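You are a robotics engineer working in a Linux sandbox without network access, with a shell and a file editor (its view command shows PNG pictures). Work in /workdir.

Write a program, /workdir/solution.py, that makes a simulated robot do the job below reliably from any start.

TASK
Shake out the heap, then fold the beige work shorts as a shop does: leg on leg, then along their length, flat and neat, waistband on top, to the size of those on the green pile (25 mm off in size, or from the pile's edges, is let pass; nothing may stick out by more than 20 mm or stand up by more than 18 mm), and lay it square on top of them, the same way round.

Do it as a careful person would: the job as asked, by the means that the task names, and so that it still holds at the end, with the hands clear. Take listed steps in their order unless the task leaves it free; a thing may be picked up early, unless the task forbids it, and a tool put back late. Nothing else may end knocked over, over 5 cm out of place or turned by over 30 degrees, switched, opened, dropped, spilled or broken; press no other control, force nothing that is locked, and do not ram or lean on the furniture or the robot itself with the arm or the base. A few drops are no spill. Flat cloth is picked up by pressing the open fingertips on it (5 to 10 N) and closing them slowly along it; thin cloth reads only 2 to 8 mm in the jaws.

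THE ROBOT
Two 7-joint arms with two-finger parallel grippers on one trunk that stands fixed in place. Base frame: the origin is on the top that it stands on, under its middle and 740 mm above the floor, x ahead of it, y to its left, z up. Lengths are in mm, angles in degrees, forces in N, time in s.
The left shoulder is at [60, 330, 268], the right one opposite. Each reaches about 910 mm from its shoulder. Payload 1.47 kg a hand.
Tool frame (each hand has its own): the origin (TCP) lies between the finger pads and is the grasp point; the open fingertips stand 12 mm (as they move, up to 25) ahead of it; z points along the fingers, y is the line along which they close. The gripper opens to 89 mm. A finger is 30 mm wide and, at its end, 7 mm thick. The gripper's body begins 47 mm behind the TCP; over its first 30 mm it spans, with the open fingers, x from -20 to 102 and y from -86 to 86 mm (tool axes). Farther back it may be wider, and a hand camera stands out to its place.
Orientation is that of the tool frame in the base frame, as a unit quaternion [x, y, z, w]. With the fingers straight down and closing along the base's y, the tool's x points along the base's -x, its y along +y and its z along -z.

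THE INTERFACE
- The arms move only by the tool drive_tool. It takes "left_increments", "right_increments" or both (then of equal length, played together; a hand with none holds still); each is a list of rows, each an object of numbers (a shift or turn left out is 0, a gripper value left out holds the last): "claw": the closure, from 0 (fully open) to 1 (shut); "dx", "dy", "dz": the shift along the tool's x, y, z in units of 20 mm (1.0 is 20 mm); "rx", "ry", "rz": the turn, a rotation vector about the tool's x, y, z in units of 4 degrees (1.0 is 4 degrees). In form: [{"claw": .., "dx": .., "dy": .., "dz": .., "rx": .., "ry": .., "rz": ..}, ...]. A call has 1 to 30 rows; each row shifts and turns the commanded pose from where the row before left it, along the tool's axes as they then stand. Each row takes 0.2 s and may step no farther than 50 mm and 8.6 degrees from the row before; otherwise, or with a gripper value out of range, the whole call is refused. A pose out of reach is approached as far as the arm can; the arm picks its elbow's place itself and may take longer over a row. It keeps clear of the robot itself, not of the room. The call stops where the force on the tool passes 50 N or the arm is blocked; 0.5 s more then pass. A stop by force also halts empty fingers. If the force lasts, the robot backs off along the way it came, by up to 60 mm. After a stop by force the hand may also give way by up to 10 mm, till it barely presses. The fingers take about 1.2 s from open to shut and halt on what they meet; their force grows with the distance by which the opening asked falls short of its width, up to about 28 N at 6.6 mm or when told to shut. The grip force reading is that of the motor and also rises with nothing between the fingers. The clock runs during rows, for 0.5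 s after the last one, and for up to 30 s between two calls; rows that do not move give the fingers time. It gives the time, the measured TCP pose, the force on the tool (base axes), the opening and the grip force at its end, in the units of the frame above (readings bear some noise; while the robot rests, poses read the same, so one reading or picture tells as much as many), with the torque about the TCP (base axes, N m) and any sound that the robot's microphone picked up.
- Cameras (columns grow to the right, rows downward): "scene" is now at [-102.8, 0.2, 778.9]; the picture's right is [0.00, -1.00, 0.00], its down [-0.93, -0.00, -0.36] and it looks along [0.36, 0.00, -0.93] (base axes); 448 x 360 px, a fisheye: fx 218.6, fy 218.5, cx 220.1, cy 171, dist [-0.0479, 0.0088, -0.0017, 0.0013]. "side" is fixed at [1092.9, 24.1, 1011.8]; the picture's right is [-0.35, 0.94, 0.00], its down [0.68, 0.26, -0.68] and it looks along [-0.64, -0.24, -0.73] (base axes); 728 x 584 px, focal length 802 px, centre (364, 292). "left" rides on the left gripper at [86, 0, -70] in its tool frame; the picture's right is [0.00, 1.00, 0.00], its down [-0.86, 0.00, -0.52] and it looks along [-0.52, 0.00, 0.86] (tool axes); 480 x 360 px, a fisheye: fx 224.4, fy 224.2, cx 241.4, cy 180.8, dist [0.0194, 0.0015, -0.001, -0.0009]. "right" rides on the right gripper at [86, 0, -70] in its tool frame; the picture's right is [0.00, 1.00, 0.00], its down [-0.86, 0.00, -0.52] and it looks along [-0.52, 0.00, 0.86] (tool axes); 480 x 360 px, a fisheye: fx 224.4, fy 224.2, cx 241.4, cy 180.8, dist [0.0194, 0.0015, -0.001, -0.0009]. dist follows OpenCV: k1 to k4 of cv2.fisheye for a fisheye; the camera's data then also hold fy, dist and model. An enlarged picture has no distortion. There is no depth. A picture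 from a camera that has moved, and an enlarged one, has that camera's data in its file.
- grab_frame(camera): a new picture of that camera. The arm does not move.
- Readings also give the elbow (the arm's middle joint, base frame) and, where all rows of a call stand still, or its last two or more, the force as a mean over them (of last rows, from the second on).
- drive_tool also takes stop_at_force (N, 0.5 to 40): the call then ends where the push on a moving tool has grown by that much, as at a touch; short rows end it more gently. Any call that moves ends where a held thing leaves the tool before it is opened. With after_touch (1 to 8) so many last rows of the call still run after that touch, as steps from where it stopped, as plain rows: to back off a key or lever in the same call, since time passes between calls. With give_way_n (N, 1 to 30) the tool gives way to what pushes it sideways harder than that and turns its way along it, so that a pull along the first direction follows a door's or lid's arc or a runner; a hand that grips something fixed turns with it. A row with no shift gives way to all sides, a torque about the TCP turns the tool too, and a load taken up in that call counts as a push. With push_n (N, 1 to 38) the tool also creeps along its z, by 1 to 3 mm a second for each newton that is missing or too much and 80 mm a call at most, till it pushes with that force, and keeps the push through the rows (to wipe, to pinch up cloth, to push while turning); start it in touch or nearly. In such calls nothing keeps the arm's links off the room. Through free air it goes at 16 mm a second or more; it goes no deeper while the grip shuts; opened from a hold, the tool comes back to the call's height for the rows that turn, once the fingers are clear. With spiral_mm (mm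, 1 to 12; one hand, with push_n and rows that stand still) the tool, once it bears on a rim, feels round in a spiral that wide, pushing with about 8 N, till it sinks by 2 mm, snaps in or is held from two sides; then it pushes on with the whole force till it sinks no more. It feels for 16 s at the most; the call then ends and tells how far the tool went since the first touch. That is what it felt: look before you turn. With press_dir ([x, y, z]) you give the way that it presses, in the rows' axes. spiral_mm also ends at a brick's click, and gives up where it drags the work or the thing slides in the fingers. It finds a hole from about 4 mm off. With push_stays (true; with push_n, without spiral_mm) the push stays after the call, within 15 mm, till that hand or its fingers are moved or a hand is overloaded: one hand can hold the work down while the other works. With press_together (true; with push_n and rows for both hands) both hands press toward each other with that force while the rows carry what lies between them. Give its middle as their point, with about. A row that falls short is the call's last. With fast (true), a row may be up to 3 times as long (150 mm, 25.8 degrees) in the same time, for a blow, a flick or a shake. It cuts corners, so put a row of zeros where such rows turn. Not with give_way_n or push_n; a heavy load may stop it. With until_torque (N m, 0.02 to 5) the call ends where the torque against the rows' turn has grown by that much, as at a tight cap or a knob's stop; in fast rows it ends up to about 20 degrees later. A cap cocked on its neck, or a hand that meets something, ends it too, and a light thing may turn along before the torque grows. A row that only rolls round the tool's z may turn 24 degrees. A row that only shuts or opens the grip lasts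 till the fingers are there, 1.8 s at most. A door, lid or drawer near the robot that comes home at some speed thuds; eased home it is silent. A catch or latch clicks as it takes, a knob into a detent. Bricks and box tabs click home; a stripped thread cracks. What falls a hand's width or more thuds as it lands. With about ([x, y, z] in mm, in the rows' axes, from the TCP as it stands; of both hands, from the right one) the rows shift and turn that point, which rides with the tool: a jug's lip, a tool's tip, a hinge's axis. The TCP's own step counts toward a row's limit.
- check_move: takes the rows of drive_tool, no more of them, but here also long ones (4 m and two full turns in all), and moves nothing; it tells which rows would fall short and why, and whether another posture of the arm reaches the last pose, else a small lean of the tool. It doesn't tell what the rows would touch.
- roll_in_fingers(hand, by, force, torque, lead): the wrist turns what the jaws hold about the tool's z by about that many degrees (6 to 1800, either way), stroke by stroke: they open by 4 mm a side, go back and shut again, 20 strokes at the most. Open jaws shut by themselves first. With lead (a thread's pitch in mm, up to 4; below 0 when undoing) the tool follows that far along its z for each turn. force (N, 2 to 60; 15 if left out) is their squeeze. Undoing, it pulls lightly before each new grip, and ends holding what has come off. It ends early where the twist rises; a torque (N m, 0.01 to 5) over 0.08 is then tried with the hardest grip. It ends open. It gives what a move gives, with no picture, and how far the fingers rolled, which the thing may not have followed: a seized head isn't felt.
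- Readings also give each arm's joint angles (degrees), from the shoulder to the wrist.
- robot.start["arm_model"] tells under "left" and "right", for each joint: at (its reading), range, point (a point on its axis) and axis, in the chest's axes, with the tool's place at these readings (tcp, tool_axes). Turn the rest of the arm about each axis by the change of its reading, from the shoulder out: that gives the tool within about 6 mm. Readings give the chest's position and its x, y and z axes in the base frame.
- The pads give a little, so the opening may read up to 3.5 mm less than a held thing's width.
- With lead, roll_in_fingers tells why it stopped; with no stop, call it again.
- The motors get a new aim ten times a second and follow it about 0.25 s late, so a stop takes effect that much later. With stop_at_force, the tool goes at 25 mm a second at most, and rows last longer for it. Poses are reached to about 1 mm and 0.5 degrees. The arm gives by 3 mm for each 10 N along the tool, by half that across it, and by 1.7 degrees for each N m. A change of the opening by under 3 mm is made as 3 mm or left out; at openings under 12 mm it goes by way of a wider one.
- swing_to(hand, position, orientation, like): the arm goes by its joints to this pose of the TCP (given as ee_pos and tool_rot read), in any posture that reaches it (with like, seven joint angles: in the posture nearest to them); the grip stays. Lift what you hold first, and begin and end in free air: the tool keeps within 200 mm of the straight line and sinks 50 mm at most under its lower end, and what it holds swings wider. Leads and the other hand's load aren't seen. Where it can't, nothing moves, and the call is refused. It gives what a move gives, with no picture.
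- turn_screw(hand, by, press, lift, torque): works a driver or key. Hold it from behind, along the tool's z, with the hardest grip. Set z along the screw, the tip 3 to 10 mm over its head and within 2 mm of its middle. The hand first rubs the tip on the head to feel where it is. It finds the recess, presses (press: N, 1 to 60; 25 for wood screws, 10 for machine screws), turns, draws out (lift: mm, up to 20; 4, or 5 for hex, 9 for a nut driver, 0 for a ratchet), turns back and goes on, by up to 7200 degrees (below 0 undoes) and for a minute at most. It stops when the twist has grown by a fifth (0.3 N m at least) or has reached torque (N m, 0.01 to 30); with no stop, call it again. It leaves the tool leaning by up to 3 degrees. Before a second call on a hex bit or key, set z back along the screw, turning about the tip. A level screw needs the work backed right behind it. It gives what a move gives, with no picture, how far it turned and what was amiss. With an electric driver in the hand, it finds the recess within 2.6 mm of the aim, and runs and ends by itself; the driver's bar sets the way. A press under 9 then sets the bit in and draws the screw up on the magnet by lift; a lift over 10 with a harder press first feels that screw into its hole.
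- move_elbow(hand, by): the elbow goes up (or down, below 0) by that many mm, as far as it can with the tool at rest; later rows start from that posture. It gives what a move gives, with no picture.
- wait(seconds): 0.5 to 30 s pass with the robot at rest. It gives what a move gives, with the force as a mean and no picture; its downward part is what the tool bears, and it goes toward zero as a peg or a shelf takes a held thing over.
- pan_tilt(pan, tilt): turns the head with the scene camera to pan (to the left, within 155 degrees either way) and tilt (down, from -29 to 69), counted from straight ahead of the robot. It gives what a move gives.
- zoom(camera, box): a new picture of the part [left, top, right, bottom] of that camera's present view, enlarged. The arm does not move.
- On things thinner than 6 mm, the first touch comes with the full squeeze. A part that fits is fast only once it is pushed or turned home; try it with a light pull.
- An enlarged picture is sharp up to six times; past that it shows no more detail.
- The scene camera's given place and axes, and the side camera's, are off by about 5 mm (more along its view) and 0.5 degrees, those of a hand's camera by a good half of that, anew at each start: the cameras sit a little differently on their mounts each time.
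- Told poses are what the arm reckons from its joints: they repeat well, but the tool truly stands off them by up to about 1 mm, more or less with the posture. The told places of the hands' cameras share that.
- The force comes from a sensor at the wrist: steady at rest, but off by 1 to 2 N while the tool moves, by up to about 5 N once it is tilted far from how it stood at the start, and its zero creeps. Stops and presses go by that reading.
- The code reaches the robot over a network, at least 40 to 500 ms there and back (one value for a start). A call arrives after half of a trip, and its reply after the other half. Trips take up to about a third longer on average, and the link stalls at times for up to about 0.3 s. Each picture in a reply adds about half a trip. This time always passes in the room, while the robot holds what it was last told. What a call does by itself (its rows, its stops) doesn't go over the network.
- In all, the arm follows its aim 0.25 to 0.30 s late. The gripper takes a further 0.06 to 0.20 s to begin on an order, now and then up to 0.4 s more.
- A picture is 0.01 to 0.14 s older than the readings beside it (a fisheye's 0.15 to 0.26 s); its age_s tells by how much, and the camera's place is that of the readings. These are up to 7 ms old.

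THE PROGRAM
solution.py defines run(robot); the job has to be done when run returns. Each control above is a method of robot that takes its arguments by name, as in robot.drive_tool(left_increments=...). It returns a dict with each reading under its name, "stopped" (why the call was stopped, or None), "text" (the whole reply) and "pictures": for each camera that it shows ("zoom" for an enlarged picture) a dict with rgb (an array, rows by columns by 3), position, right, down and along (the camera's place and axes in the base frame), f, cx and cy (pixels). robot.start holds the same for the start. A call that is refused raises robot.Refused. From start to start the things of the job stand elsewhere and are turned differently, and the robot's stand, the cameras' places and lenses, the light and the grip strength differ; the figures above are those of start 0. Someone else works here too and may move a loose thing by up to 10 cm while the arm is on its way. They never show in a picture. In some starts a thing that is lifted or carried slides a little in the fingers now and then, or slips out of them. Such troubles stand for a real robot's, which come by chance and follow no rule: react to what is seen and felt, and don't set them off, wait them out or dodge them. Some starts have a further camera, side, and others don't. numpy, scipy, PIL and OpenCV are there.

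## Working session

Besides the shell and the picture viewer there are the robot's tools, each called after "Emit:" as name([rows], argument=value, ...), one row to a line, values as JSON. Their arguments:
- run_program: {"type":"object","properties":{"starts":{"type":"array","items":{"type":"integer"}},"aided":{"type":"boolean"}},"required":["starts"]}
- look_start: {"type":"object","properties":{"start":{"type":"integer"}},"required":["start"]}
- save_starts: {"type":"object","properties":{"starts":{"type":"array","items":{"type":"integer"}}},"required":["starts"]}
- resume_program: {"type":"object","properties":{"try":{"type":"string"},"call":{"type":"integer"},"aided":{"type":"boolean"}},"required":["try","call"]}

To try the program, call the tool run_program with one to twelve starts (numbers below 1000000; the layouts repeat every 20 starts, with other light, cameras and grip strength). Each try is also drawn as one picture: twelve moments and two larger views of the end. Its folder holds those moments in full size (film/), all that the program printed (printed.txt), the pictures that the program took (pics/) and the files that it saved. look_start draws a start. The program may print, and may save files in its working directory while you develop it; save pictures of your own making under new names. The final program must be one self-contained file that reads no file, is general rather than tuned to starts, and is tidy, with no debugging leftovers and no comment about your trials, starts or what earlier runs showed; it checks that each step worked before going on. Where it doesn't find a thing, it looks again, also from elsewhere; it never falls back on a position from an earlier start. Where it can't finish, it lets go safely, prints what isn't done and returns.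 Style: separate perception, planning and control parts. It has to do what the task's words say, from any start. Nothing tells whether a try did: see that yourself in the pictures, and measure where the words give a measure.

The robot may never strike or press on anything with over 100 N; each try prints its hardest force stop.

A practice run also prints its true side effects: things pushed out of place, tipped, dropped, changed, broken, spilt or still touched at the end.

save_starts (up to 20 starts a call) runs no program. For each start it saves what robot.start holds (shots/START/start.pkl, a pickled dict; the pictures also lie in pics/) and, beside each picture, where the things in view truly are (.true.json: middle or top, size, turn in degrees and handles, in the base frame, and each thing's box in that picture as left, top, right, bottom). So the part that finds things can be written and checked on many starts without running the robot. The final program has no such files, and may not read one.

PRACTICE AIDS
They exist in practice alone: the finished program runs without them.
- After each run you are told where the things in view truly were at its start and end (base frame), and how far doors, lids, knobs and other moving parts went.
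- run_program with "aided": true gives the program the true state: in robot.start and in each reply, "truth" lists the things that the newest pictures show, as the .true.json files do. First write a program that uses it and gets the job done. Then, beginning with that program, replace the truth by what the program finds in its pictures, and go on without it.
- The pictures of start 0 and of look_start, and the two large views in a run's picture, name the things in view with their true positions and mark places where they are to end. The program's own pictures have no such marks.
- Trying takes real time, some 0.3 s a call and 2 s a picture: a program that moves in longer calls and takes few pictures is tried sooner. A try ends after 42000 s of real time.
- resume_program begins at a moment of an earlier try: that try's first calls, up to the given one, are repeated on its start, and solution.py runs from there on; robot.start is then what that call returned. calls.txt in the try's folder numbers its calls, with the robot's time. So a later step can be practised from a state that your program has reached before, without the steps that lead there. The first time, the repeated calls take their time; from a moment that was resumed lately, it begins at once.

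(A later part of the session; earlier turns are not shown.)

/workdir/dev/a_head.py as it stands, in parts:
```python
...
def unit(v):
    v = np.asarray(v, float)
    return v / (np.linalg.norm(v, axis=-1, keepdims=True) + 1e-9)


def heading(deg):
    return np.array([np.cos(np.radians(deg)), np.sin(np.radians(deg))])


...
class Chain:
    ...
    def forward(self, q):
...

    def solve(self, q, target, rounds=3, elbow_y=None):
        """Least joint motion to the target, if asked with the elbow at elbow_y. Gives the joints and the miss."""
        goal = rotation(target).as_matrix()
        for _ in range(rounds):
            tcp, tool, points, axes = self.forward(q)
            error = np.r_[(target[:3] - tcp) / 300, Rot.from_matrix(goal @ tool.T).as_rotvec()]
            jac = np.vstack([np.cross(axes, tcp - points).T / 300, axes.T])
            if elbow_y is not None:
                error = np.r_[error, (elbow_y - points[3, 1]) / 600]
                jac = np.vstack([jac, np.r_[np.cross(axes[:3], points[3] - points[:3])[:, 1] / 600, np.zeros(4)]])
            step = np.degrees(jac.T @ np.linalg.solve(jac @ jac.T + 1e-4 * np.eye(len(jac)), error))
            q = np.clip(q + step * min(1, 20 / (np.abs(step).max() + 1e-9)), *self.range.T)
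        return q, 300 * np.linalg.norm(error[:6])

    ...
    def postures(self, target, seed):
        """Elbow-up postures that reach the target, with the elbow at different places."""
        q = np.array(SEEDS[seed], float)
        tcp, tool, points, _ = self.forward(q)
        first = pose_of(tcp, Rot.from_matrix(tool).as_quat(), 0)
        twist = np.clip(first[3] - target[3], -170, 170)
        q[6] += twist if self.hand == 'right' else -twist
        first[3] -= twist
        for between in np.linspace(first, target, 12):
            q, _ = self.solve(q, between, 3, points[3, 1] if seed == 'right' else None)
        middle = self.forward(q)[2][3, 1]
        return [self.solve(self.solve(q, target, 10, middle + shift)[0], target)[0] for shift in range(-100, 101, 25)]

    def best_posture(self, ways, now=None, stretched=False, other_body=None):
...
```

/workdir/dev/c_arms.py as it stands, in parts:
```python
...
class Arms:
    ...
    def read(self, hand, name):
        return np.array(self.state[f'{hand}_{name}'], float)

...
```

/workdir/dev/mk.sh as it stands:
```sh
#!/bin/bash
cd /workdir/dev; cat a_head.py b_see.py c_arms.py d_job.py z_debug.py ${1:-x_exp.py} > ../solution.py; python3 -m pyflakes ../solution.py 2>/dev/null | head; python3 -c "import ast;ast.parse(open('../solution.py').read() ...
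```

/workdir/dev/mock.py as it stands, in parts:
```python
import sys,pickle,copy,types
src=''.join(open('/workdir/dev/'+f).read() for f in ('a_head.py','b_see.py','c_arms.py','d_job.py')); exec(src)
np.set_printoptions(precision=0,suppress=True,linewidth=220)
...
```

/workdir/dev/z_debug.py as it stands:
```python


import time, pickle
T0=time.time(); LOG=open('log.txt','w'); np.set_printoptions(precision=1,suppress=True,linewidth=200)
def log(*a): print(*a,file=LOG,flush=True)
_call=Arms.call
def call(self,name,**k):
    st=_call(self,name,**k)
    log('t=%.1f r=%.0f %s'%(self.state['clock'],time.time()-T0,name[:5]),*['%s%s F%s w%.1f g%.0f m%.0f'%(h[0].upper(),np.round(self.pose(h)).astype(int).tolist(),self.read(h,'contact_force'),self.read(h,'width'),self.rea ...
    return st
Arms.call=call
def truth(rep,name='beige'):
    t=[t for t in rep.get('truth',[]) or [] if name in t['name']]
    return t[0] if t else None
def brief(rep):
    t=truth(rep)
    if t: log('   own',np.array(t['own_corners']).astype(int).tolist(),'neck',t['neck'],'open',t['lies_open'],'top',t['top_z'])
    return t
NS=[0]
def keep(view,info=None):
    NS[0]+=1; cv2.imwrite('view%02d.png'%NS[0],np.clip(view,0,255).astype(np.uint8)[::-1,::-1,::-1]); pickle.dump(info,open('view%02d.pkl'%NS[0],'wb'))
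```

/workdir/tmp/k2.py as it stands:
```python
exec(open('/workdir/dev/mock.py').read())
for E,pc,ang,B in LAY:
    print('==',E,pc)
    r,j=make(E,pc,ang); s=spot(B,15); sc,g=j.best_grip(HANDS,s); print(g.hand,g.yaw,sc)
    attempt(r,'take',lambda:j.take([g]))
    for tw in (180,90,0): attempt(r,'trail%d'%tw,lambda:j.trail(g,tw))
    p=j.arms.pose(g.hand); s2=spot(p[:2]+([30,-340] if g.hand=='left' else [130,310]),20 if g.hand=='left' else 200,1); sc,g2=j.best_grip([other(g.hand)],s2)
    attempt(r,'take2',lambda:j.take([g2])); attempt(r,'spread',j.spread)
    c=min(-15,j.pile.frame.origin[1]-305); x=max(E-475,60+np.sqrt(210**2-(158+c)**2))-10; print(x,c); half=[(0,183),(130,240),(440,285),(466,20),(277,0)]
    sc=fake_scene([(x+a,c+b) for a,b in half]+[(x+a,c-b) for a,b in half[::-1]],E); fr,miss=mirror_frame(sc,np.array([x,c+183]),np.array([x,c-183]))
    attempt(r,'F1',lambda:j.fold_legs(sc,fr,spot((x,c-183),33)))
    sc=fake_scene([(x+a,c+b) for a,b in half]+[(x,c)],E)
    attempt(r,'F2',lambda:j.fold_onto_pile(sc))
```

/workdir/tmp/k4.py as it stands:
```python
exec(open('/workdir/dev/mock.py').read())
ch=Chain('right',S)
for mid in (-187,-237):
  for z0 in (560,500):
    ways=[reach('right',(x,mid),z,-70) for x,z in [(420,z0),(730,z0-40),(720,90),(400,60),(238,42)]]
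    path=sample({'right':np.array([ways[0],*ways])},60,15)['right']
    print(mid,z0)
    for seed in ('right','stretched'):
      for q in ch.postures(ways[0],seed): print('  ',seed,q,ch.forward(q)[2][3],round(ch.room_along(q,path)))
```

```bash
cd /workdir/dev; python3 - <<'E'
a=open('a_head.py').read()
a=a.replace('''    def solve(self, q, target, rounds=3, elbow_y=None):
        """Least joint motion to the target, if asked with the elbow at elbow_y. Gives the joints and the miss."""''','''    def solve(self, q, target, rounds=3, swivel=None):
        """Least joint motion to the target, if asked with the elbow swung that far left. Gives the joints and the miss."""''')
a=a.replace('''            if elbow_y is not None:
                error = np.r_[error, (elbow_y - points[3, 1]) / 600]
                jac = np.vstack([jac, np.r_[np.cross(axes[:3], points[3] - points[:3])[:, 1] / 600, np.zeros(4)]])
''','''            if swivel is not None:
                line = unit(points[5] - points[1])
                left = unit(np.cross([0, 0, 1], line))
                normal = heading(-swivel) @ [left, np.cross(line, left)]
                error = np.r_[error, normal @ (points[1] - points[3]) / 600]
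                jac = np.vstack([jac, np.r_[np.cross(axes[:3], points[3] - points[:3]) @ normal / 600, np.zeros(4)]])
''')
a=a.replace('''        for between in np.linspace(first, target, 12):
            q, _ = self.solve(q, between, 3, points[3, 1] if seed == 'right' else None)
        middle = self.forward(q)[2][3, 1]
        return [self.solve(self.solve(q, target, 10, middle + shift)[0], target)[0] for shift in range(-100, 101, 25)]
''','''        swivels = SWIVELS[seed]
        for between in np.linspace(first, target, 12):
            q, _ = self.solve(q, between, 3, np.median(swivels) if seed == 'right' else None)
        return [self.solve(self.solve(q, target, 10, swivel)[0], target)[0] for swivel in swivels]
''')
a=a.replace("        tcp, tool, points, _ = self.forward(q)\n        first","        tcp, tool, _, _ = self.forward(q)\n        first")
a=a.replace("SEEDS =","SWIVELS = {'left': range(-32, 33, 8), 'right': range(-8, 57, 8), 'stretched': range(-32, 33, 8)}\nSEEDS =")
open('a_head.py','w').write(a)
E
cd ..; python3 tmp/k4.py | grep -v stretched; python3 tmp/k2.py
```

```text
-187 560
   right [ 75.  -5. -48.  64.  -5. 116.  95.] [ 100. -332.  563.] -44
   right [ 22.  -3.   0.  64.   0. 116.  92.] [  93. -317.  564.] 39
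   right [-32.  -5.  48.  64.   5. 116.  88.] [  88. -302.  563.] -2
   right [-52.  -9.  62.  63.  10. 116.  84.] [  85. -286.  561.] -48
   right [-63. -12.  66.  63.  14. 117.  81.] [  83. -270.  559.] -13
   right [-70. -16.  67.  63.  19. 119.  77.] [  84. -255.  555.] 90
   right [-75. -20.  66.  62.  24. 120.  74.] [  86. -240.  551.] 95
   right [-80. -24.  65.  62.  29. 122.  70.] [  90. -226.  545.] 87
   right [-85. -27.  63.  61.  33. 124.  67.] [  96. -213.  539.] 54
-187 500
   right [ 55.  -9. -28.  80.  -5. 109.  96.] [  79. -346.  565.] -9
   right [ 22.  -8.   0.  80.   0. 108.  92.] [  70. -326.  566.] 39
   right [-11.  -9.  28.  80.   5. 109.  87.] [  63. -306.  565.] 34
   right [-33. -12.  44.  80.   9. 109.  83.] [  58. -285.  562.] -6
   right [-47. -16.  53.  79.  14. 110.  79.] [  56. -264.  558.] -47
   right [-57. -20.  57.  79.  18. 112.  75.] [  56. -243.  553.] -550
   right [-64. -25.  58.  79.  23. 113.  71.] [  58. -223.  546.] 91
   right [-70. -29.  59.  78.  27. 115.  67.] [  63. -204.  538.] 97
   right [-76. -33.  58.  77.  32. 118.  63.] [  69. -186.  529.] 66
-237 560
   right [ 70.  -5. -50.  62.  -5. 120.  88.] [ 101. -336.  563.] -127
   right [ 14.  -3.   0.  62.   0. 120.  85.] [  96. -321.  563.] 35
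   right [-41.  -5.  50.  62.   5. 120.  81.] [  93. -305.  563.] -140
   right [-61.  -8.  64.  62.   9. 120.  77.] [  92. -290.  561.] -70
   right [-71. -12.  67.  62.  14. 121.  73.] [  92. -274.  559.] 23
   right [-78. -16.  68.  61.  18. 122.  70.] [  94. -260.  555.] 79
   right [-83. -20.  67.  61.  23. 124.  66.] [  98. -245.  551.] 94
   right [-88. -23.  66.  60.  27. 126.  63.] [ 104. -232.  546.] 79
   right [-92. -27.  63.  60.  32. 128.  59.] [ 111. -220.  540.] 50
-237 500
   right [ 40. -12. -20.  83.  -4. 108.  89.] [  62. -353.  565.] -6
   right [ 14. -11.   0.  83.   0. 108.  85.] [  55. -331.  566.] 34
   right [-11. -12.  20.  83.   4. 109.  80.] [  51. -310.  565.] 26
   right [-31. -15.  35.  83.   9. 109.  76.] [  49. -287.  562.] -10
   right [-46. -18.  44.  82.  13. 110.  72.] [  49. -266.  558.] -310
   right [-57. -22.  50.  82.  18. 111.  67.] [  51. -244.  553.] -74
   right [-65. -26.  52.  82.  22. 113.  63.] [  56. -224.  546.] 44
   right [-72. -30.  53.  81.  26. 115.  59.] [  64. -204.  538.] 93
   right [-78. -34.  53.  81.  30. 118.  55.] [  73. -187.  529.] 73
== 576 (366, 461)
left -75.00000000000003 40.0
take L 92 R 49 gap 132 miss 0
    make_room left -92.82177365760307 58.8359810861804
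trail180 L 59 R 49 gap 138 miss 0
trail90 L 37 R 49 gap 218 miss 0
trail0 L 64 R 49 gap 218 miss 0
take2 L 94 R 74 gap 124 miss 0
    make_room left 14.970149648449564 80.11838429341375
spread L 77 R 53 gap 122 miss 0
203.78881623837282 -15
F1 L 71 R 105 gap 45 miss 0
F2 L 126 R 61 gap 54 miss 0
== 677 (486, 466)
left -75.0 40.0
take L 115 R 49 gap 205 miss 0
trail180 L 48 R 49 gap 186 miss 0
trail90 L 42 R 49 gap 231 miss 0
trail0 L 48 R 49 gap 231 miss 0
take2 L 95 R 74 gap 126 miss 0
    make_room left 10.127867822648554 80.92346224845616
spread L 74 R 52 gap 122 miss 0
204.92457601494414 -16.23125962826009
F1 L 72 R 96 gap 50 miss 0
F2 L 126 R (22, [621.0, 345.0, 70.0], [-122, -87, 146, 29, 107, 24, -22]) gap 54 miss 0
== 670 (474, 388)
right -75.0 30.2948710528579
take L 148 R 30 gap 427 miss 0
trail180 L 148 R 40 gap 320 miss 0
    make_room right 7.575897243883048 7.57584971702596
trail90 L 148 R (8, [380.0, -345.0, 45.0], [-39, -7, 38, 159, 10, 27, 97]) gap 277 miss 0
trail0 L 148 R (22, [382.0, -330.0, 84.0], [-36, -16, 38, 157, 17, 37, 94]) gap 242 miss 0
take2 L 203 R 49 gap 132 miss 0
spread L 115 R 53 gap 58 miss 0
238.09873201225594 -64.62512642374543
F1 L 100 R 51 gap (19, [[247.0, -242.0, 90.0], [642.0, -334.0, 90.0]]) miss 0
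F2 L 125 R 53 gap 54 miss 0
== 580 (372, 500)
left -75.00000000000001 40.0
take L 55 R 49 gap 63 miss 0
trail180 L 54 R 49 gap 91 miss 0
trail90 L 37 R 49 gap 220 miss 0
    make_room left -86.70607887315447 59.63329647568108
trail0 L 60 R 49 gap 220 miss 0
take2 L 113 R 74 gap 124 miss 0
spread L 77 R 53 gap 122 miss 0
203.78881623837282 -15
F1 L 71 R 105 gap 46 miss 0
F2 L 126 R 44 gap 54 miss 0
```

```bash
cd /workdir; dev/mk.sh
```

```text
(no output)
```

Emit:
run_program(starts=[0,1,2,4,5,7,8,10,11,12,15,19], aided=true)

```text
start 0: the program ran to its end; ended at 233 s after 181 calls; force stops 0; side effects: work shorts is still touched; picture: runs/017_start0/film.png
truly, at the start (base frame, mm): beige work shorts middle [409.0, -185.0, 30.0], its own corners (two of the hem, then the upper outer ends) [[458.0, -198.0, 1.0], [464.0, -87.0, 1.0], [350.0, -54.0, 4.0], [312.0, -192.0, 3.0]], the middle of its top edge [394.0, -102.0, 1.0], 19% lying open
truly, at the end (base frame, mm): beige work shorts middle [497.0, -42.0, 18.0], its own corners (two of the hem, then the upper outer ends) [[473.0, 190.0, 2.0], [355.0, -297.0, 6.0], [438.0, -133.0, 2.0], [504.0, 20.0, 2.0]], the middle of its top edge [435.0, 46.0, 3.0], 39% lying open; folded green shorts middle [455.0, 492.0, 24.0], turned 93.0 degrees; duster middle [216.0, 554.0, 19.0], its own corners [[298.0, 500.0, 4.0], [230.0, 561.0, 1.0], [246.0, 602.0, 25.0], [134.0, 445.0, 2.0]], 28% lying open; folded green shorts middle [463.0, 492.0, 8.0], turned 90.0 degrees

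start 1: the program crashed; ended at 180 s after 92 calls; force stops 0; side effects: none; picture: runs/017_start1/film.png
truly, at the start (base frame, mm): beige work shorts middle [344.0, -260.0, 30.0], its own corners (two of the hem, then the upper outer ends) [[394.0, -266.0, 1.0], [384.0, -155.0, 1.0], [267.0, -138.0, 4.0], [248.0, -281.0, 3.0]], the middle of its top edge [317.0, -180.0, 1.0], 19% lying open
truly, at the end (base frame, mm): beige work shorts middle [434.0, 113.0, -2.0], its own corners (two of the hem, then the upper outer ends) [[585.0, 236.0, -89.0], [626.0, 249.0, -72.0], [212.0, 161.0, 18.0], [222.0, 164.0, 3.0]], the middle of its top edge [219.0, 1.0, 7.0], 40% lying open; folded green shorts middle [385.0, 450.0, 24.0], turned 85.0 degrees; folded green shorts middle [392.0, 445.0, 8.0], turned 82.0 degrees; duster middle [116.0, 554.0, 19.0], its own corners [[198.0, 500.0, 4.0], [130.0, 561.0, 1.0], [146.0, 602.0, 25.0], [34.0, 445.0, 2.0]], 28% lying open
Traceback (most recent call last):
  File "solution.py", line 829, in run
    log('F1',V//2%2); job.fold_legs(sc,*flat,sweep=10*(V//2%2)); sc=snap(job,'F1')
                      ~~~~~~~~~~~~~^^^^^^^^^^^^^^^^^^^^^^^^^^^^
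  File "solution.py", line 749, in fold_legs
    self.let_go()
    ~~~~~~~~~~~^^
  File "solution.py", line 686, in let_go
    self.arms.rise(hands)
    ~~~~~~~~~~~~~~^^^^^^^
  File "solution.py", line 470, in rise
    self.move({hand: [reach(hand, p[:2], z, p[3], p[4:])] for hand, p in low.items()})
    ~~~~~~~~~^^^^^^^^^^^^^^^^^^^^^^^^^^^^^^^^^^^^^^^^^^^^^^^^^^^^^^^^^^^^^^^^^^^^^^^^^
  File "solution.py", line 390, in move
    raise Setback(f'the {hand} arm fell short')
<run_path>.Setback: the left arm fell short

During handling of the above exception, another exception occurred:

Traceback (most recent call last):
  File "solution.py", line 832, in run
    log('SETBACK',e); job.let_go()
                      ~~~~~~~~~~^^
  File "solution.py", line 686, in let_go
    self.arms.rise(hands)
    ~~~~~~~~~~~~~~^^^^^^^
  File "solution.py", line 470, in rise
    self.move({hand: [reach(hand, p[:2], z, p[3], p[4:])] for hand, p in low.items()})
    ~~~~~~~~~^^^^^^^^^^^^^^^^^^^^^^^^^^^^^^^^^^^^^^^^^^^^^^^^^^^^^^^^^^^^^^^^^^^^^^^^^
  File "solution.py", line 390, in move
    raise Setback(f'the {hand} arm fell short')
<run_path>.Setback: the left arm fell short

start 2: the program ran to its end; ended at 228 s after 180 calls; force stops 0; side effects: none; picture: runs/017_start2/film.png
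truly, at the start (base frame, mm): beige work shorts middle [338.0, -270.0, 30.0], its own corners (two of the hem, then the upper outer ends) [[388.0, -273.0, 1.0], [369.0, -163.0, 1.0], [251.0, -155.0, 4.0], [244.0, -299.0, 3.0]], the middle of its top edge [304.0, -193.0, 1.0], 19% lying open
truly, at the end (base frame, mm): beige work shorts middle [385.0, -22.0, 19.0], its own corners (two of the hem, then the upper outer ends) [[331.0, -33.0, 1.0], [544.0, -241.0, 2.0], [439.0, 83.0, 2.0], [386.0, 122.0, 57.0]], the middle of its top edge [370.0, 112.0, 9.0], 31% lying open; folded green shorts middle [390.0, 431.0, 24.0], turned 95.0 degrees; folded green shorts middle [397.0, 430.0, 8.0], turned 92.0 degrees; duster middle [116.0, 554.0, 19.0], its own corners [[198.0, 500.0, 4.0], [130.0, 561.0, 1.0], [146.0, 602.0, 25.0], [34.0, 445.0, 2.0]], 28% lying open

start 4: the program crashed; ended at 172 s after 91 calls; force stops 0; side effects: none; picture: runs/017_start4/film.png
truly, at the start (base frame, mm): beige work shorts middle [516.0, -269.0, 30.0], its own corners (two of the hem, then the upper outer ends) [[565.0, -280.0, 1.0], [564.0, -168.0, 1.0], [449.0, -142.0, 4.0], [419.0, -283.0, 3.0]], the middle of its top edge [495.0, -188.0, 1.0], 19% lying open
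truly, at the end (base frame, mm): beige work shorts middle [431.0, 2.0, 6.0], its own corners (two of the hem, then the upper outer ends) [[681.0, -104.0, 19.0], [669.0, 253.0, 15.0], [200.0, 169.0, 12.0], [198.0, -95.0, 19.0]], the middle of its top edge [214.0, -9.0, 2.0], 72% lying open
Traceback (most recent call last):
  File "solution.py", line 829, in run
    log('F1',V//2%2); job.fold_legs(sc,*flat,sweep=10*(V//2%2)); sc=snap(job,'F1')
                      ~~~~~~~~~~~~~^^^^^^^^^^^^^^^^^^^^^^^^^^^^
  File "solution.py", line 748, in fold_legs
    self.arms.move(path, step=30)
    ~~~~~~~~~~~~~~^^^^^^^^^^^^^^^
  File "solution.py", line 390, in move
    raise Setback(f'the {hand} arm fell short')
<run_path>.Setback: the left arm fell short

During handling of the above exception, another exception occurred:

Traceback (most recent call last):
  File "solution.py", line 832, in run
    log('SETBACK',e); job.let_go()
                      ~~~~~~~~~~^^
  File "solution.py", line 686, in let_go
    self.arms.rise(hands)
    ~~~~~~~~~~~~~~^^^^^^^
  File "solution.py", line 470, in rise
    self.move({hand: [reach(hand, p[:2], z, p[3], p[4:])] for hand, p in low.items()})
    ~~~~~~~~~^^^^^^^^^^^^^^^^^^^^^^^^^^^^^^^^^^^^^^^^^^^^^^^^^^^^^^^^^^^^^^^^^^^^^^^^^
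  File "solution.py", line 390, in move
    raise Setback(f'the {hand} arm fell short')
<run_path>.Setback: the left arm fell short

start 5: the program ran to its end; ended at 209 s after 151 calls; force stops 0; side effects: none; picture: runs/017_start5/film.png
truly, at the start (base frame, mm): beige work shorts middle [480.0, -251.0, 30.0], its own corners (two of the hem, then the upper outer ends) [[523.0, -277.0, 1.0], [560.0, -172.0, 1.0], [460.0, -109.0, 4.0], [385.0, -231.0, 3.0]], the middle of its top edge [489.0, -167.0, 1.0], 19% lying open
truly, at the end (base frame, mm): beige work shorts middle [395.0, -27.0, 18.0], its own corners (two of the hem, then the upper outer ends) [[478.0, -118.0, 7.0], [538.0, -202.0, 2.0], [507.0, -28.0, 50.0], [321.0, 221.0, 39.0]], the middle of its top edge [419.0, 84.0, 31.0], 31% lying open; folded green shorts middle [486.0, 466.0, 24.0], turned 90.0 degrees; folded green shorts middle [494.0, 468.0, 8.0], turned 88.0 degrees; duster middle [216.0, 554.0, 19.0], its own corners [[298.0, 500.0, 4.0], [230.0, 561.0, 1.0], [246.0, 603.0, 25.0], [134.0, 445.0, 2.0]], 28% lying open

start 7: the program ran to its end; ended at 147 s after 102 calls; force stops 0; side effects: none; picture: runs/017_start7/film.png
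truly, at the start (base frame, mm): beige work shorts middle [451.0, -267.0, 30.0], its own corners (two of the hem, then the upper outer ends) [[499.0, -255.0, 1.0], [451.0, -154.0, 1.0], [335.0, -181.0, 4.0], [369.0, -320.0, 3.0]], the middle of its top edge [397.0, -201.0, 1.0], 19% lying open
truly, at the end (base frame, mm): beige work shorts middle [480.0, -72.0, 3.0], its own corners (two of the hem, then the upper outer ends) [[715.0, -350.0, -7.0], [711.0, 205.0, 0.0], [240.0, 109.0, 19.0], [242.0, -245.0, 7.0]], the middle of its top edge [265.0, -69.0, 2.0], 92% lying open

start 8: the program ran to its end; ended at 295 s after 182 calls; force stops 0; side effects: work shorts is still touched; picture: runs/017_start8/film.png
truly, at the start (base frame, mm): beige work shorts middle [472.0, -211.0, 30.0], its own corners (two of the hem, then the upper outer ends) [[521.0, -218.0, 1.0], [515.0, -107.0, 1.0], [398.0, -87.0, 4.0], [376.0, -229.0, 3.0]], the middle of its top edge [447.0, -130.0, 1.0], 19% lying open
truly, at the end (base frame, mm): beige work shorts middle [433.0, -48.0, 20.0], its own corners (two of the hem, then the upper outer ends) [[615.0, -123.0, 17.0], [444.0, -287.0, 2.0], [332.0, 36.0, 10.0], [324.0, 101.0, 1.0]], the middle of its top edge [284.0, 161.0, 6.0], 40% lying open; folded green shorts middle [508.0, 414.0, 8.0], turned 91.0 degrees; folded green shorts middle [501.0, 414.0, 24.0], turned 93.0 degrees; duster middle [216.0, 554.0, 19.0], its own corners [[298.0, 500.0, 4.0], [230.0, 561.0, 1.0], [246.0, 602.0, 25.0], [134.0, 445.0, 2.0]], 28% lying open

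start 10: the program crashed; ended at 193 s after 107 calls; force stops 0; side effects: none; picture: runs/017_start10/film.png
truly, at the start (base frame, mm): beige work shorts middle [449.0, -259.0, 30.0], its own corners (two of the hem, then the upper outer ends) [[498.0, -248.0, 1.0], [453.0, -146.0, 1.0], [337.0, -169.0, 4.0], [366.0, -310.0, 3.0]], the middle of its top edge [398.0, -192.0, 1.0], 19% lying open
truly, at the end (base frame, mm): beige work shorts middle [438.0, 18.0, 7.0], its own corners (two of the hem, then the upper outer ends) [[687.0, -62.0, 10.0], [675.0, 258.0, 15.0], [200.0, 163.0, 11.0], [217.0, -51.0, 29.0]], the middle of its top edge [234.0, -18.0, 1.0], 72% lying open
Traceback (most recent call last):
  File "solution.py", line 829, in run
    log('F1',V//2%2); job.fold_legs(sc,*flat,sweep=10*(V//2%2)); sc=snap(job,'F1')
                      ~~~~~~~~~~~~~^^^^^^^^^^^^^^^^^^^^^^^^^^^^
  File "solution.py", line 748, in fold_legs
    self.arms.move(path, step=30)
    ~~~~~~~~~~~~~~^^^^^^^^^^^^^^^
  File "solution.py", line 390, in move
    raise Setback(f'the {hand} arm fell short')
<run_path>.Setback: the left arm fell short

During handling of the above exception, another exception occurred:

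Traceback (most recent call last):
  File "solution.py", line 832, in run
    log('SETBACK',e); job.let_go()
                      ~~~~~~~~~~^^
  File "solution.py", line 686, in let_go
    self.arms.rise(hands)
    ~~~~~~~~~~~~~~^^^^^^^
  File "solution.py", line 470, in rise
    self.move({hand: [reach(hand, p[:2], z, p[3], p[4:])] for hand, p in low.items()})
    ~~~~~~~~~^^^^^^^^^^^^^^^^^^^^^^^^^^^^^^^^^^^^^^^^^^^^^^^^^^^^^^^^^^^^^^^^^^^^^^^^^
  File "solution.py", line 390, in move
    raise Setback(f'the {hand} arm fell short')
<run_path>.Setback: the left arm fell short

start 11: the program ran to its end; ended at 231 s after 131 calls; force stops 0; side effects: work shorts on the floor; picture: runs/017_start11/film.png
truly, at the start (base frame, mm): beige work shorts middle [375.0, -180.0, 30.0], its own corners (two of the hem, then the upper outer ends) [[420.0, -200.0, 1.0], [444.0, -91.0, 1.0], [337.0, -41.0, 4.0], [277.0, -172.0, 3.0]], the middle of its top edge [372.0, -96.0, 1.0], 19% lying open
truly, at the end (base frame, mm): beige work shorts middle [687.0, 72.0, -721.0], its own corners (two of the hem, then the upper outer ends) [[861.0, 31.0, -738.0], [647.0, -98.0, -738.0], [709.0, 220.0, -739.0], [731.0, 228.0, -715.0]], the middle of its top edge [569.0, 198.0, -726.0], 32% lying open; folded green shorts middle [421.0, 422.0, 24.0], turned 91.0 degrees; folded green shorts middle [429.0, 424.0, 8.0], turned 88.0 degrees; duster middle [166.0, 554.0, 19.0], its own corners [[248.0, 500.0, 4.0], [180.0, 561.0, 1.0], [196.0, 602.0, 25.0], [84.0, 445.0, 2.0]], 28% lying open

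start 12: the program ran to its end; ended at 250 s after 157 calls; force stops 0; side effects: work shorts on the floor; picture: runs/017_start12/film.png
truly, at the start (base frame, mm): beige work shorts middle [394.0, -250.0, 30.0], its own corners (two of the hem, then the upper outer ends) [[443.0, -239.0, 1.0], [398.0, -137.0, 1.0], [282.0, -159.0, 4.0], [311.0, -300.0, 3.0]], the middle of its top edge [343.0, -183.0, 1.0], 19% lying open
truly, at the end (base frame, mm): beige work shorts middle [617.0, -17.0, -722.0], its own corners (two of the hem, then the upper outer ends) [[544.0, -196.0, -739.0], [558.0, 238.0, -738.0], [746.0, 132.0, -734.0], [747.0, -190.0, -729.0]], the middle of its top edge [727.0, -23.0, -729.0], 36% lying open; folded green shorts middle [405.0, 449.0, 24.0], turned 91.0 degrees; folded green shorts middle [413.0, 451.0, 8.0], turned 88.0 degrees; duster middle [116.0, 554.0, 19.0], its own corners [[198.0, 500.0, 4.0], [130.0, 561.0, 1.0], [146.0, 602.0, 25.0], [34.0, 445.0, 2.0]], 28% lying open

start 15: the program ran to its end; ended at 239 s after 166 calls; force stops 0; side effects: none; picture: runs/017_start15/film.png
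truly, at the start (base frame, mm): beige work shorts middle [311.0, -196.0, 30.0], its own corners (two of the hem, then the upper outer ends) [[361.0, -200.0, 1.0], [346.0, -89.0, 1.0], [228.0, -79.0, 4.0], [217.0, -222.0, 3.0]], the middle of its top edge [280.0, -118.0, 1.0], 19% lying open
truly, at the end (base frame, mm): beige work shorts middle [408.0, 38.0, 13.0], its own corners (two of the hem, then the upper outer ends) [[401.0, -51.0, 1.0], [580.0, -138.0, -69.0], [472.0, 88.0, 1.0], [337.0, 293.0, 9.0]], the middle of its top edge [306.0, 168.0, 1.0], 38% lying open

start 19: the program ran to its end; ended at 345 s after 186 calls; force stops 0; side effects: work shorts is still touched; picture: runs/017_start19/film.png
truly, at the start (base frame, mm): beige work shorts middle [321.0, -200.0, 30.0], its own corners (two of the hem, then the upper outer ends) [[369.0, -188.0, 1.0], [320.0, -87.0, 1.0], [205.0, -114.0, 4.0], [239.0, -254.0, 3.0]], the middle of its top edge [267.0, -135.0, 1.0], 19% lying open
truly, at the end (base frame, mm): beige work shorts middle [418.0, -50.0, 19.0], its own corners (two of the hem, then the upper outer ends) [[505.0, -331.0, 1.0], [451.0, -224.0, 37.0], [309.0, 205.0, 1.0], [478.0, 65.0, 5.0]], the middle of its top edge [377.0, 124.0, 2.0], 45% lying open; folded green shorts middle [397.0, 430.0, 8.0], turned 95.0 degrees; folded green shorts middle [390.0, 433.0, 24.0], turned 97.0 degrees; duster middle [116.0, 554.0, 19.0], its own corners [[198.0, 500.0, 4.0], [130.0, 561.0, 1.0], [146.0, 602.0, 25.0], [34.0, 445.0, 2.0]], 28% lying open
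```

```bash
cd /workdir; for s in 0 1 2 4 5 7 8 10 11 12 15 19; do echo "=== $s"; grep -E '^(V |VIEW|first|second|pair|span|SETBACK|trail|confirm|make_room|refused|F1|F2|half)' runs/017_start$s/log.txt | cut -c1-170; done
```

```text
=== 0
V 1
VIEW 1 heap ['B[ 297. -192.] w13 a93', '-[ 501. -276.] w13 a115', 'A[339. -47.] w3 a127', '-[ 287. -108.] w12 a114']
first left 40.0 [ 307.8 -191.2] -88.17911454015496 1.8208854598450237 91.82088545984503
confirm left [ 296.8 -191.5] [8.  4.5]
trail left 0 [420.  -80.  720.   25.6  38.2 -40. ]
VIEW 3 k1 ['-[ 313. -121.] w48 a113']
trail left 180 [ 420.   -80.   720.  -154.4   38.2  -40. ]
VIEW 4 k2 ['A[519.  50.] w34 a99']
second 40.0 [508.8  47.1] 107.40064406449721
confirm right [519.3  50.4] [-0.9 -8.3]
SETBACK the left hand has lost the shorts
VIEW 5 k3 ['A[611.  88.] w28 a94', 'B[434. 223.] w17 a96']
pair [433.8 222.6] [610.6  88.1] 222.10553029134726 [532.5 149.1] 58.72628839092695 110.30759
confirm right [610.6  88.1] [ -0.  -12.9]
confirm left [433.8 222.6] [-5.7 -0.9]
span 345.3
make_room right -330.7615528248616 75.88006288849016
SETBACK swing_to was refused: it found no way there; nothing moved
VIEW 6 k4 ['-[490. 116.] w10 a123']
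first left 40.0 [360.  130.7] -84.09796078859725 5.902039211402734 95.90203921140274
confirm left [349.1 129.6] [7.3 4.1]
SETBACK the left hand has lost the shorts
VIEW 7 k5 ['-[525.  64.] w7 a119', '-[539. 100.] w10 a105', '-[463. 170.] w6 a105']
first right 40.0 [ 484.3 -218.9] 24.94236312689543 114.94236312689542 -155.05763687310463
confirm right [ 489.  -228.9] [-3.5 -4.2]
SETBACK the right hand has lost the shorts
VIEW 8 k6 ['-[ 342. -214.] w9 a116', '-[563. -60.] w17 a122', '-[526.  66.] w7 a118', '-[538. 102.] w9 a109']
first right 40.0 [ 495.4 -253. ] 25.630163578011363 115.63016357801135 25.63016357801134
confirm right [ 500.2 -262.9] [-19.2   4.6]
trail right 180 [420.  -80.  720.  -13.5  33.2  30.7]
=== 1
V 8
VIEW 1 heap ['B[ 234. -283.] w8 a90', '-[ 445. -347.] w15 a122', 'A[ 256. -133.] w0 a128', '-[ 212. -200.] w8 a116']
first left 40.0 [ 244.5 -281.3] -81.99881726997245 8.001182730027562 98.00118273002757
confirm left [ 233.6 -282.8] [ 1.2 -1.2]
trail left 180 [ 420.   -80.   720.  -157.7   38.2  -40. ]
VIEW 3 k1 ['h[ 569. -301.] w7 a89', 'A[520.  -6.] w19 a102']
second 40.0 [509.4  -5.1] 87.20123683051847
confirm right [520.4  -5.7] [-4.2 -8. ]
span 325.9
make_room right -128.86512573927294 96.08327096798915
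VIEW 4 k2 ['A[ 189. -182.] w41 a127', 'B[211. 173.] w27 a92']
pair [211.2 173. ] [ 189.1 -181.7] 355.41037572267265 [199.9 -12.4] -1.5622005259011047 12.724475
F1 0
confirm right [ 543.3 -308.9] [-0.3 -0.3]
confirm left [ 189.1 -181.7] [ 1.  -1.9]
SETBACK the left arm fell short
=== 2
V 2
VIEW 1 heap ['B[ 229. -304.] w9 a92', '-[ 444. -353.] w19 a123', 'A[ 239. -152.] w0 a125', '-[ 201. -223.] w11 a117']
first left 40.0 [ 240.2 -301.1] -77.1757789475591 12.824221052440903 102.8242210524409
confirm left [ 229.4 -303.5] [3.1 0.6]
trail left 180 [ 420.   -80.   720.  -157.4   38.2  -40. ]
VIEW 3 k1 ['A[480.  35.] w2 a106', '-[426. 112.] w14 a108']
second 40.0 [468.8  32.3] 102.4049074881082
confirm right [479.6  34.7] [-6.3 -6.2]
SETBACK the right hand has lost the shorts
VIEW 4 k2 ['A[480.  33.] w25 a112', 'B[293. 226.] w9 a100']
first right 40.0 [293.2 215.3] 0.5516686323057769 -89.44833136769422 0.5516686323057803
refused right [207.1 225.5 180.    0.6   0.    0. ]
confirm right [293.1 226.3] [  4.7 -10.7]
trail right 180 [420.  -80.  720.  167.9  33.2  30.7]
refused right [358.9  61.5 400.    0.5   0.    0. ]
SETBACK swing_to was refused: it found no way there; nothing moved
VIEW 5 k3 ['A[441.  91.] w14 a117', 'B[385. 142.] w6 a66', '-[323. 174.] w13 a129', '-[269. 132.] w6 a119']
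first left 40.0 [430.6  88.5] -78.79283078059538 -168.79283078059538 101.20716921940465
confirm left [441.4  90.7] [-2.1 -6.2]
SETBACK the left hand has lost the shorts
VIEW 6 k4 ['A[441.  90.] w12 a115', 'B[385. 145.] w8 a61', '-[322. 174.] w15 a134', '-[267. 132.] w7 a116']
first left 40.0 [388.2 134.5] 17.927685056127416 -72.07231494387258 17.927685056127412
confirm left [384.8 145. ] [-26.9  18.5]
SETBACK the shorts are not where they were
VIEW 7 k5 ['-[ 574. -251.] w8 a88', 'A[441.  90.] w12 a115', 'B[385. 145.] w9 a60', '-[322. 174.] w13 a133']
first left 40.0 [345.5 145.6] -108.45487891401703 161.54512108598297 -108.45487891401704
SETBACK the shorts are not in sight
VIEW 8 k6 ['-[ 575. -250.] w8 a95', 'A[441.  90.] w11 a114', 'B[385. 144.] w9 a59', '-[321. 173.] w15 a132']
first left 40.0 [356.4 167.1] -63.749201325256024 -153.74920132525602 116.25079867474399
SETBACK the shorts are not in sight
=== 4
V 0
VIEW 1 heap ['B[ 410. -290.] w13 a100', '-[ 627. -373.] w8 a115', '-[ 664. -241.] w23 a116', 'A[ 444. -140.] w1 a131', '-[ 394. -206.] w14 a115']
first right 40.0 [ 420.8 -288.9] 95.62272135654621 5.622721356546215 95.62272135654621
confirm right [ 409.8 -290. ] [-2.3  8.1]
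trail right 180 [420.  -80.  720.  166.2  33.2  30.7]
VIEW 3 k1 ['A[315. -38.] w24 a102']
second 40.0 [325.1 -40.9] -107.05280233737335
confirm left [314.6 -37.7] [1.9 1.7]
make_room right -5.852003864640892 33.88141996104184
span 365.0
make_room right -47.83567811165506 80.23999671280558
make_room right -56.569459803633436 12.516843610909234
VIEW 4 k2 ['B[ 197. -202.] w28 a74', 'A[201. 178.] w16 a76']
pair [200.6 178.4] [ 197.1 -202. ] 380.41824077818126 [198.9 -19.8] -0.028741385976545075 6.803374
F1 0
confirm right [ 618.7 -310. ] [0.1 4.1]
confirm left [ 197.1 -202. ] [0.5 1.1]
SETBACK the left arm fell short
=== 5
V 0
VIEW 1 heap ['-[ 551. -374.] w11 a112', '-[ 627. -269.] w20 a115', 'A[ 454. -100.] w3 a133', '-[ 385. -145.] w13 a113', 'B[ 372. -227.] w12 a96']
first left 40.0 [ 382.8 -230.4] -105.64026149440511 -15.640261494405113 74.35973850559489
confirm left [ 372.2 -227.5] [ 1.7 -0.6]
trail left 180 [ 420.   -80.   720.  -154.4   38.2  -40. ]
VIEW 3 k1 ['h[ 570. -338.] w15 a97', 'A[520.  52.] w27 a98']
second 40.0 [511.   45.8] 122.87377208046871
confirm right [520.3  51.7] [-2.8 -8.5]
SETBACK the left hand has lost the shorts
VIEW 4 k2 ['B[529. 193.] w26 a75']
first left 40.0 [522.8 184.6] -36.54287843127375 -126.54287843127375 -36.542878431273756
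confirm left [529.3 193.4] [ -4.9 -14.1]
trail left 180 [420.  -80.  720.   25.6  38.2 -40. ]
VIEW 5 k3 ['h[ 578. -339.] w12 a93']
trail left 0 [ 420.   -80.   720.  -154.4   38.2  -40. ]
VIEW 6 k4 []
trail left 150 [420.  -80.  720.   -4.4  38.2 -40. ]
VIEW 7 k5 []
trail left 30 [ 420.   -80.   720.  -124.4   38.2  -40. ]
VIEW 8 k6 ['-[538. -57.] w9 a112', 'A[513. -14.] w27 a124']
second 40.0 [504. -21.] -52.558326046022536
confirm right [512.7 -14.3] [ 24.8 -48.1]
SETBACK the shorts are not where they were
=== 7
V 7
VIEW 1 heap ['-[ 307. -260.] w9 a118', 'B[ 356. -328.] w11 a92', '-[ 576. -313.] w20 a122', '-[ 564. -177.] w14 a118', 'A[ 323. -180.] w1 a129']
first right 36.42314882690738 [ 365.6 -322.1] -59.03864074860544 30.961359251394555 120.96135925139457
confirm right [ 356.2 -327.8] [4. 5.]
trail right 0 [420.  -80.  720.  163.5  33.2  30.7]
VIEW 3 k1 []
trail right 180 [420.  -80.  720.  -16.5  33.2  30.7]
VIEW 4 k2 ['A[339. -53.] w10 a101']
second 40.0 [348.5 -59.2] -123.63004793521694
confirm left [339.3 -53.1] [2.4 3.6]
span 358.0
make_room right -448.4607103735665 92.69887185566921
VIEW 5 k3 ['B[ 239. -259.] w37 a77', 'A[236. 116.] w22 a85']
pair [236.  116.1] [ 239.2 -259.1] 375.2675089042686 [237.6 -73.5] 0.49667350769799157 11.808005
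F1 1
refused left [ 177.9 -198.9  180.   -44.5    0.     0. ]
SETBACK the left arm fell short
=== 8
V 4
VIEW 1 heap ['B[ 361. -225.] w12 a100', '-[ 576. -290.] w20 a115', '-[ 611. -165.] w15 a115', 'A[387. -77.] w0 a128', '-[ 341. -144.] w11 a116']
first left 40.0 [ 372.  -223.6] -82.40617800024242 7.593821999757568 97.59382199975758
confirm left [ 361.1 -225.1] [ 3.5 -3.9]
trail left 180 [ 420.   -80.   720.  -153.8   38.2  -40. ]
VIEW 3 k1 ['A[530. -34.] w19 a96']
second 40.0 [519.3 -31.5] 77.8753481033392
confirm right [530.  -33.8] [-5.7 -9.2]
span 331.70000000000005
VIEW 4 k2 ['A[ 222. -194.] w42 a113', 'B[229. 121.] w1 a76']
pair [228.6 121. ] [ 222.2 -193.9] 314.89682021415206 [225.4 -34.4] -1.6556664084638584 16.652227
confirm right [ 222.2 -193.9] [ -1.4 -15. ]
confirm left [228.6 121. ] [  2.8 -10.5]
SETBACK the right hand has lost the shorts
VIEW 5 k3 ['A[ 224. -200.] w37 a110', 'B[223. 122.] w7 a96']
first left 40.0 [ 231.8 -192.1] -46.40963129919855 43.59036870080145 133.59036870080146
confirm left [ 223.8 -199.7] [-1.1 -4. ]
trail left 180 [ 420.   -80.   720.  -153.8   38.2  -40. ]
VIEW 6 k4 ['-[461. 149.] w42 a120']
trail left 0 [420.  -80.  720.   26.2  38.2 -40. ]
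refused left [ 354.1   58.7  400.  -153.8    0.     0. ]
SETBACK swing_to was refused: it found no way there; nothing moved
VIEW 7 k5 ['A[408. 147.] w7 a121']
first left 40.0 [402.5 137. ] -29.51084938559808 -119.51084938559808 150.48915061440192
confirm left [407.9 146.5] [ -2.4 -10. ]
trail left 0 [ 420.   -80.   720.  -153.8   38.2  -40. ]
refused left [409.9  23.7 400.  -29.    0.    0. ]
VIEW 8 k6 []
trail left 150 [420.  -80.  720.   -3.8  38.2 -40. ]
=== 10
V 5
VIEW 1 heap ['B[ 361. -317.] w11 a94', '-[ 582. -307.] w14 a121', '-[ 573. -171.] w12 a114', 'A[ 332. -167.] w0 a131', '-[ 313. -248.] w13 a116']
first right 40.0 [ 370.4 -311.5] -61.17441924920186 28.825580750798142 118.82558075079814
confirm right [ 360.8 -316.8] [-0.9 -2.3]
trail right 0 [420.  -80.  720.  165.9  33.2  30.7]
VIEW 3 k1 ['A[602. -51.] w42 a110']
trail right 180 [420.  -80.  720.  -14.1  33.2  30.7]
VIEW 4 k2 ['A[331. -24.] w5 a105']
second 40.0 [339.9 -30.4] -122.95756474537221
confirm left [330.7 -24.4] [1.1 6.1]
span 352.0
VIEW 5 k3 ['B[ 200. -188.] w38 a110', 'A[199. 177.] w25 a80']
pair [199.4 177.2] [ 200.  -187.5] 364.7410323777306 [199.7 -11.2] 0.09504072968640287 5.082976
F1 0
confirm right [ 620.2 -300.6] [0.2 0.6]
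confirm left [ 200.  -187.5] [-2.4 -4.2]
SETBACK the left arm fell short
=== 11
V 3
VIEW 1 heap ['-[ 449. -286.] w17 a114', 'A[327. -34.] w0 a123', '-[267. -86.] w11 a116', 'B[ 264. -170.] w11 a96']
first left 40.0 [ 274.8 -171. ] -97.34007751309065 -7.340077513090649 82.65992248690935
confirm left [ 263.9 -169.6] [ 2.  -3.9]
trail left 0 [420.  -80.  720.   25.8  38.2 -40. ]
make_room left -36.32262447280212 39.98029353682511
VIEW 3 k1 ['-[ 317. -132.] w28 a113']
trail left 180 [ 420.   -80.   720.  -154.2   38.2  -40. ]
VIEW 4 k2 ['A[509.  23.] w11 a107']
second 40.0 [497.7  22. ] 95.11811287819091
confirm right [508.7  23. ] [ -0.3 -10.3]
span 329.0
make_room right -501.4532385070695 88.58606482106448
VIEW 5 k3 ['A[ 205. -198.] w41 a115', 'B[219. 122.] w3 a47']
pair [219.4 121.5] [ 205.2 -197.7] 319.57164674857665 [212.  -42.1] -3.5510184375252862 33.289825
confirm right [ 205.2 -197.7] [ 1. -8.]
confirm left [219.4 121.5] [  2.  -10.8]
span 364.20000000000005
SETBACK the right hand has lost the shorts
SETBACK the shorts are not in sight
SETBACK the shorts are not in sight
SETBACK the shorts are not in sight
=== 12
V 10
VIEW 1 heap ['B[ 300. -312.] w8 a92', '-[ 521. -303.] w15 a120', 'A[ 273. -162.] w0 a129', '-[ 253. -241.] w6 a117']
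first left 40.0 [ 309.6 -306.9] -62.911831927801515 27.088168072198464 117.08816807219847
confirm left [ 299.8 -311.9] [-3.1  4.5]
trail left 180 [ 420.   -80.   720.  -157.4   38.2  -40. ]
VIEW 3 k1 ['A[484.  25.] w16 a103']
second 40.0 [472.9  24.4] 91.88883587393596
confirm right [483.9  24.7] [-0.5  1. ]
SETBACK the right hand has lost the shorts
VIEW 4 k2 ['A[489.  25.] w6 a108', 'B[278. 224.] w0 a84']
first right 40.0 [280.8 213.6] 12.506734358585845 -77.49326564141415 -167.49326564141413
confirm right [278.4 224.4] [  6.3 -10.8]
trail right 180 [420.  -80.  720.  168.4  33.2  30.7]
VIEW 5 k3 ['A[310. -82.] w9 a111']
second 40.0 [319.6 -88. ] -121.27389247201481
confirm left [310.2 -82.3] [-0.3  7.2]
span 330.1
VIEW 6 k4 ['B[ 183. -171.] w2 a56', 'A[206. 169.] w14 a93']
pair [205.9 168.5] [ 182.9 -171.4] 340.63502391285823 [194.2   4.6] 2.1372501919342284 69.92914
confirm right [ 182.9 -171.4] [5.9 6.1]
confirm left [205.9 168.5] [ 3.1 -9.5]
span 320.4
make_room right -33.687356156444366 83.08721863036186
make_room right -52.20991343664491 37.14995482229665
SETBACK swing_to was refused: it found no way there; nothing moved
make_room right -112.37215731727576 36.029775516922314
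SETBACK the shorts are not in sight
SETBACK the shorts are not in sight
=== 15
V 11
VIEW 1 heap ['B[ 204. -232.] w7 a93', '-[ 417. -277.] w17 a115', 'A[217. -82.] w1 a121', '-[ 178. -151.] w17 a116']
first left 40.0 [ 215.1 -229.6] -79.11695401321136 10.883045986788613 100.88304598678862
confirm left [ 204.3 -231.7] [3.3 7.1]
trail left 0 [420.  -80.  720.   22.8  38.2 -40. ]
VIEW 3 k1 ['-[372.  33.] w44 a94', '-[306.  19.] w43 a77']
trail left 180 [ 420.   -80.   720.  -157.2   38.2  -40. ]
VIEW 4 k2 ['A[493.   7.] w0 a97', 'A[488.  33.] w0 a123']
second 40.0 [482.6   9.1] 80.82226186126593
confirm right [493.4   7.4] [-2.7  3.5]
SETBACK the right hand has lost the shorts
VIEW 5 k3 []
first left 40.0 [487.6  66.2] -46.108060362902854 43.89193963709715 133.89193963709712
confirm left [479.7  58.6] [-114.9 -206.7]
SETBACK the shorts are not where they were
VIEW 6 k4 []
first left 40.0 [414.5  57.3] -45.20326911231206 -135.20326911231206 -45.20326911231204
confirm left [422.3  65.1] [110.8  -4.7]
SETBACK the shorts are not where they were
VIEW 7 k5 []
first left 40.0 [432.1 144.3] 45.73519015378821 -44.264809846211776 45.735190153788224
confirm left [424.2 151.9] [102.3 -90.9]
SETBACK the shorts are not where they were
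VIEW 8 k6 []
first left 40.0 [447.1 130.3] 44.83023290750663 -45.16976709249338 44.83023290750662
confirm left [439.4 138.1] [ 85.5 -77.6]
SETBACK the shorts are not where they were
=== 19
V 9
VIEW 1 heap ['B[ 230. -260.] w9 a92', '-[ 444. -239.] w16 a115', 'A[ 198. -114.] w0 a122']
first left 40.0 [ 240.1 -254.7] -61.14918481354958 28.850815186450422 118.85081518645043
refused left [ 189.  -184.6  180.   -61.1    0.     0. ]
confirm left [ 230.5 -260. ] [-0.7 -2.9]
trail left 0 [420.  -80.  720.   23.1  38.2 -40. ]
VIEW 3 k1 ['-[ 303. -125.] w11 a107']
trail left 180 [ 420.   -80.   720.  -156.9   38.2  -40. ]
VIEW 4 k2 ['-[ 569. -140.] w12 a125', 'A[511.   8.] w0 a109']
second 40.0 [499.6   7.4] 92.37846568153162
confirm right [510.6   7.9] [-6.2  0.9]
SETBACK the right hand has lost the shorts
VIEW 5 k3 ['-[ 570. -141.] w12 a133', 'A[508.   6.] w0 a126', 'B[293. 211.] w28 a104']
first right 40.0 [300.4 202.1] 39.388654143564224 -50.61134585643579 39.38865414356421
confirm right [293.4 210.6] [-3.5 -6.7]
trail right 180 [420.  -80.  720.  167.6  33.2  30.7]
VIEW 6 k4 ['A[342. -71.] w1 a124']
second 40.0 [351.3 -76.7] -120.06017418971211
confirm left [341.8 -71.2] [-5.9  1.4]
span 278.7
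VIEW 7 k5 ['-[540. -22.] w9 a120']
first left 40.0 [ 228.6 -186.7] -86.40718710703459 3.592812892965405 93.59281289296541
confirm left [ 217.6 -187.4] [-2.9 -3.9]
trail left 180 [ 420.   -80.   720.  -156.9   38.2  -40. ]
SETBACK the left hand has lost the shorts
VIEW 8 k6 []
first left 40.0 [ 299.  -143.9] -46.452030173511474 43.54796982648853 133.54796982648853
confirm left [ 291.  -151.5] [-1.2 -5.7]
trail left 180 [ 420.   -80.   720.  -156.9   38.2  -40. ]
```

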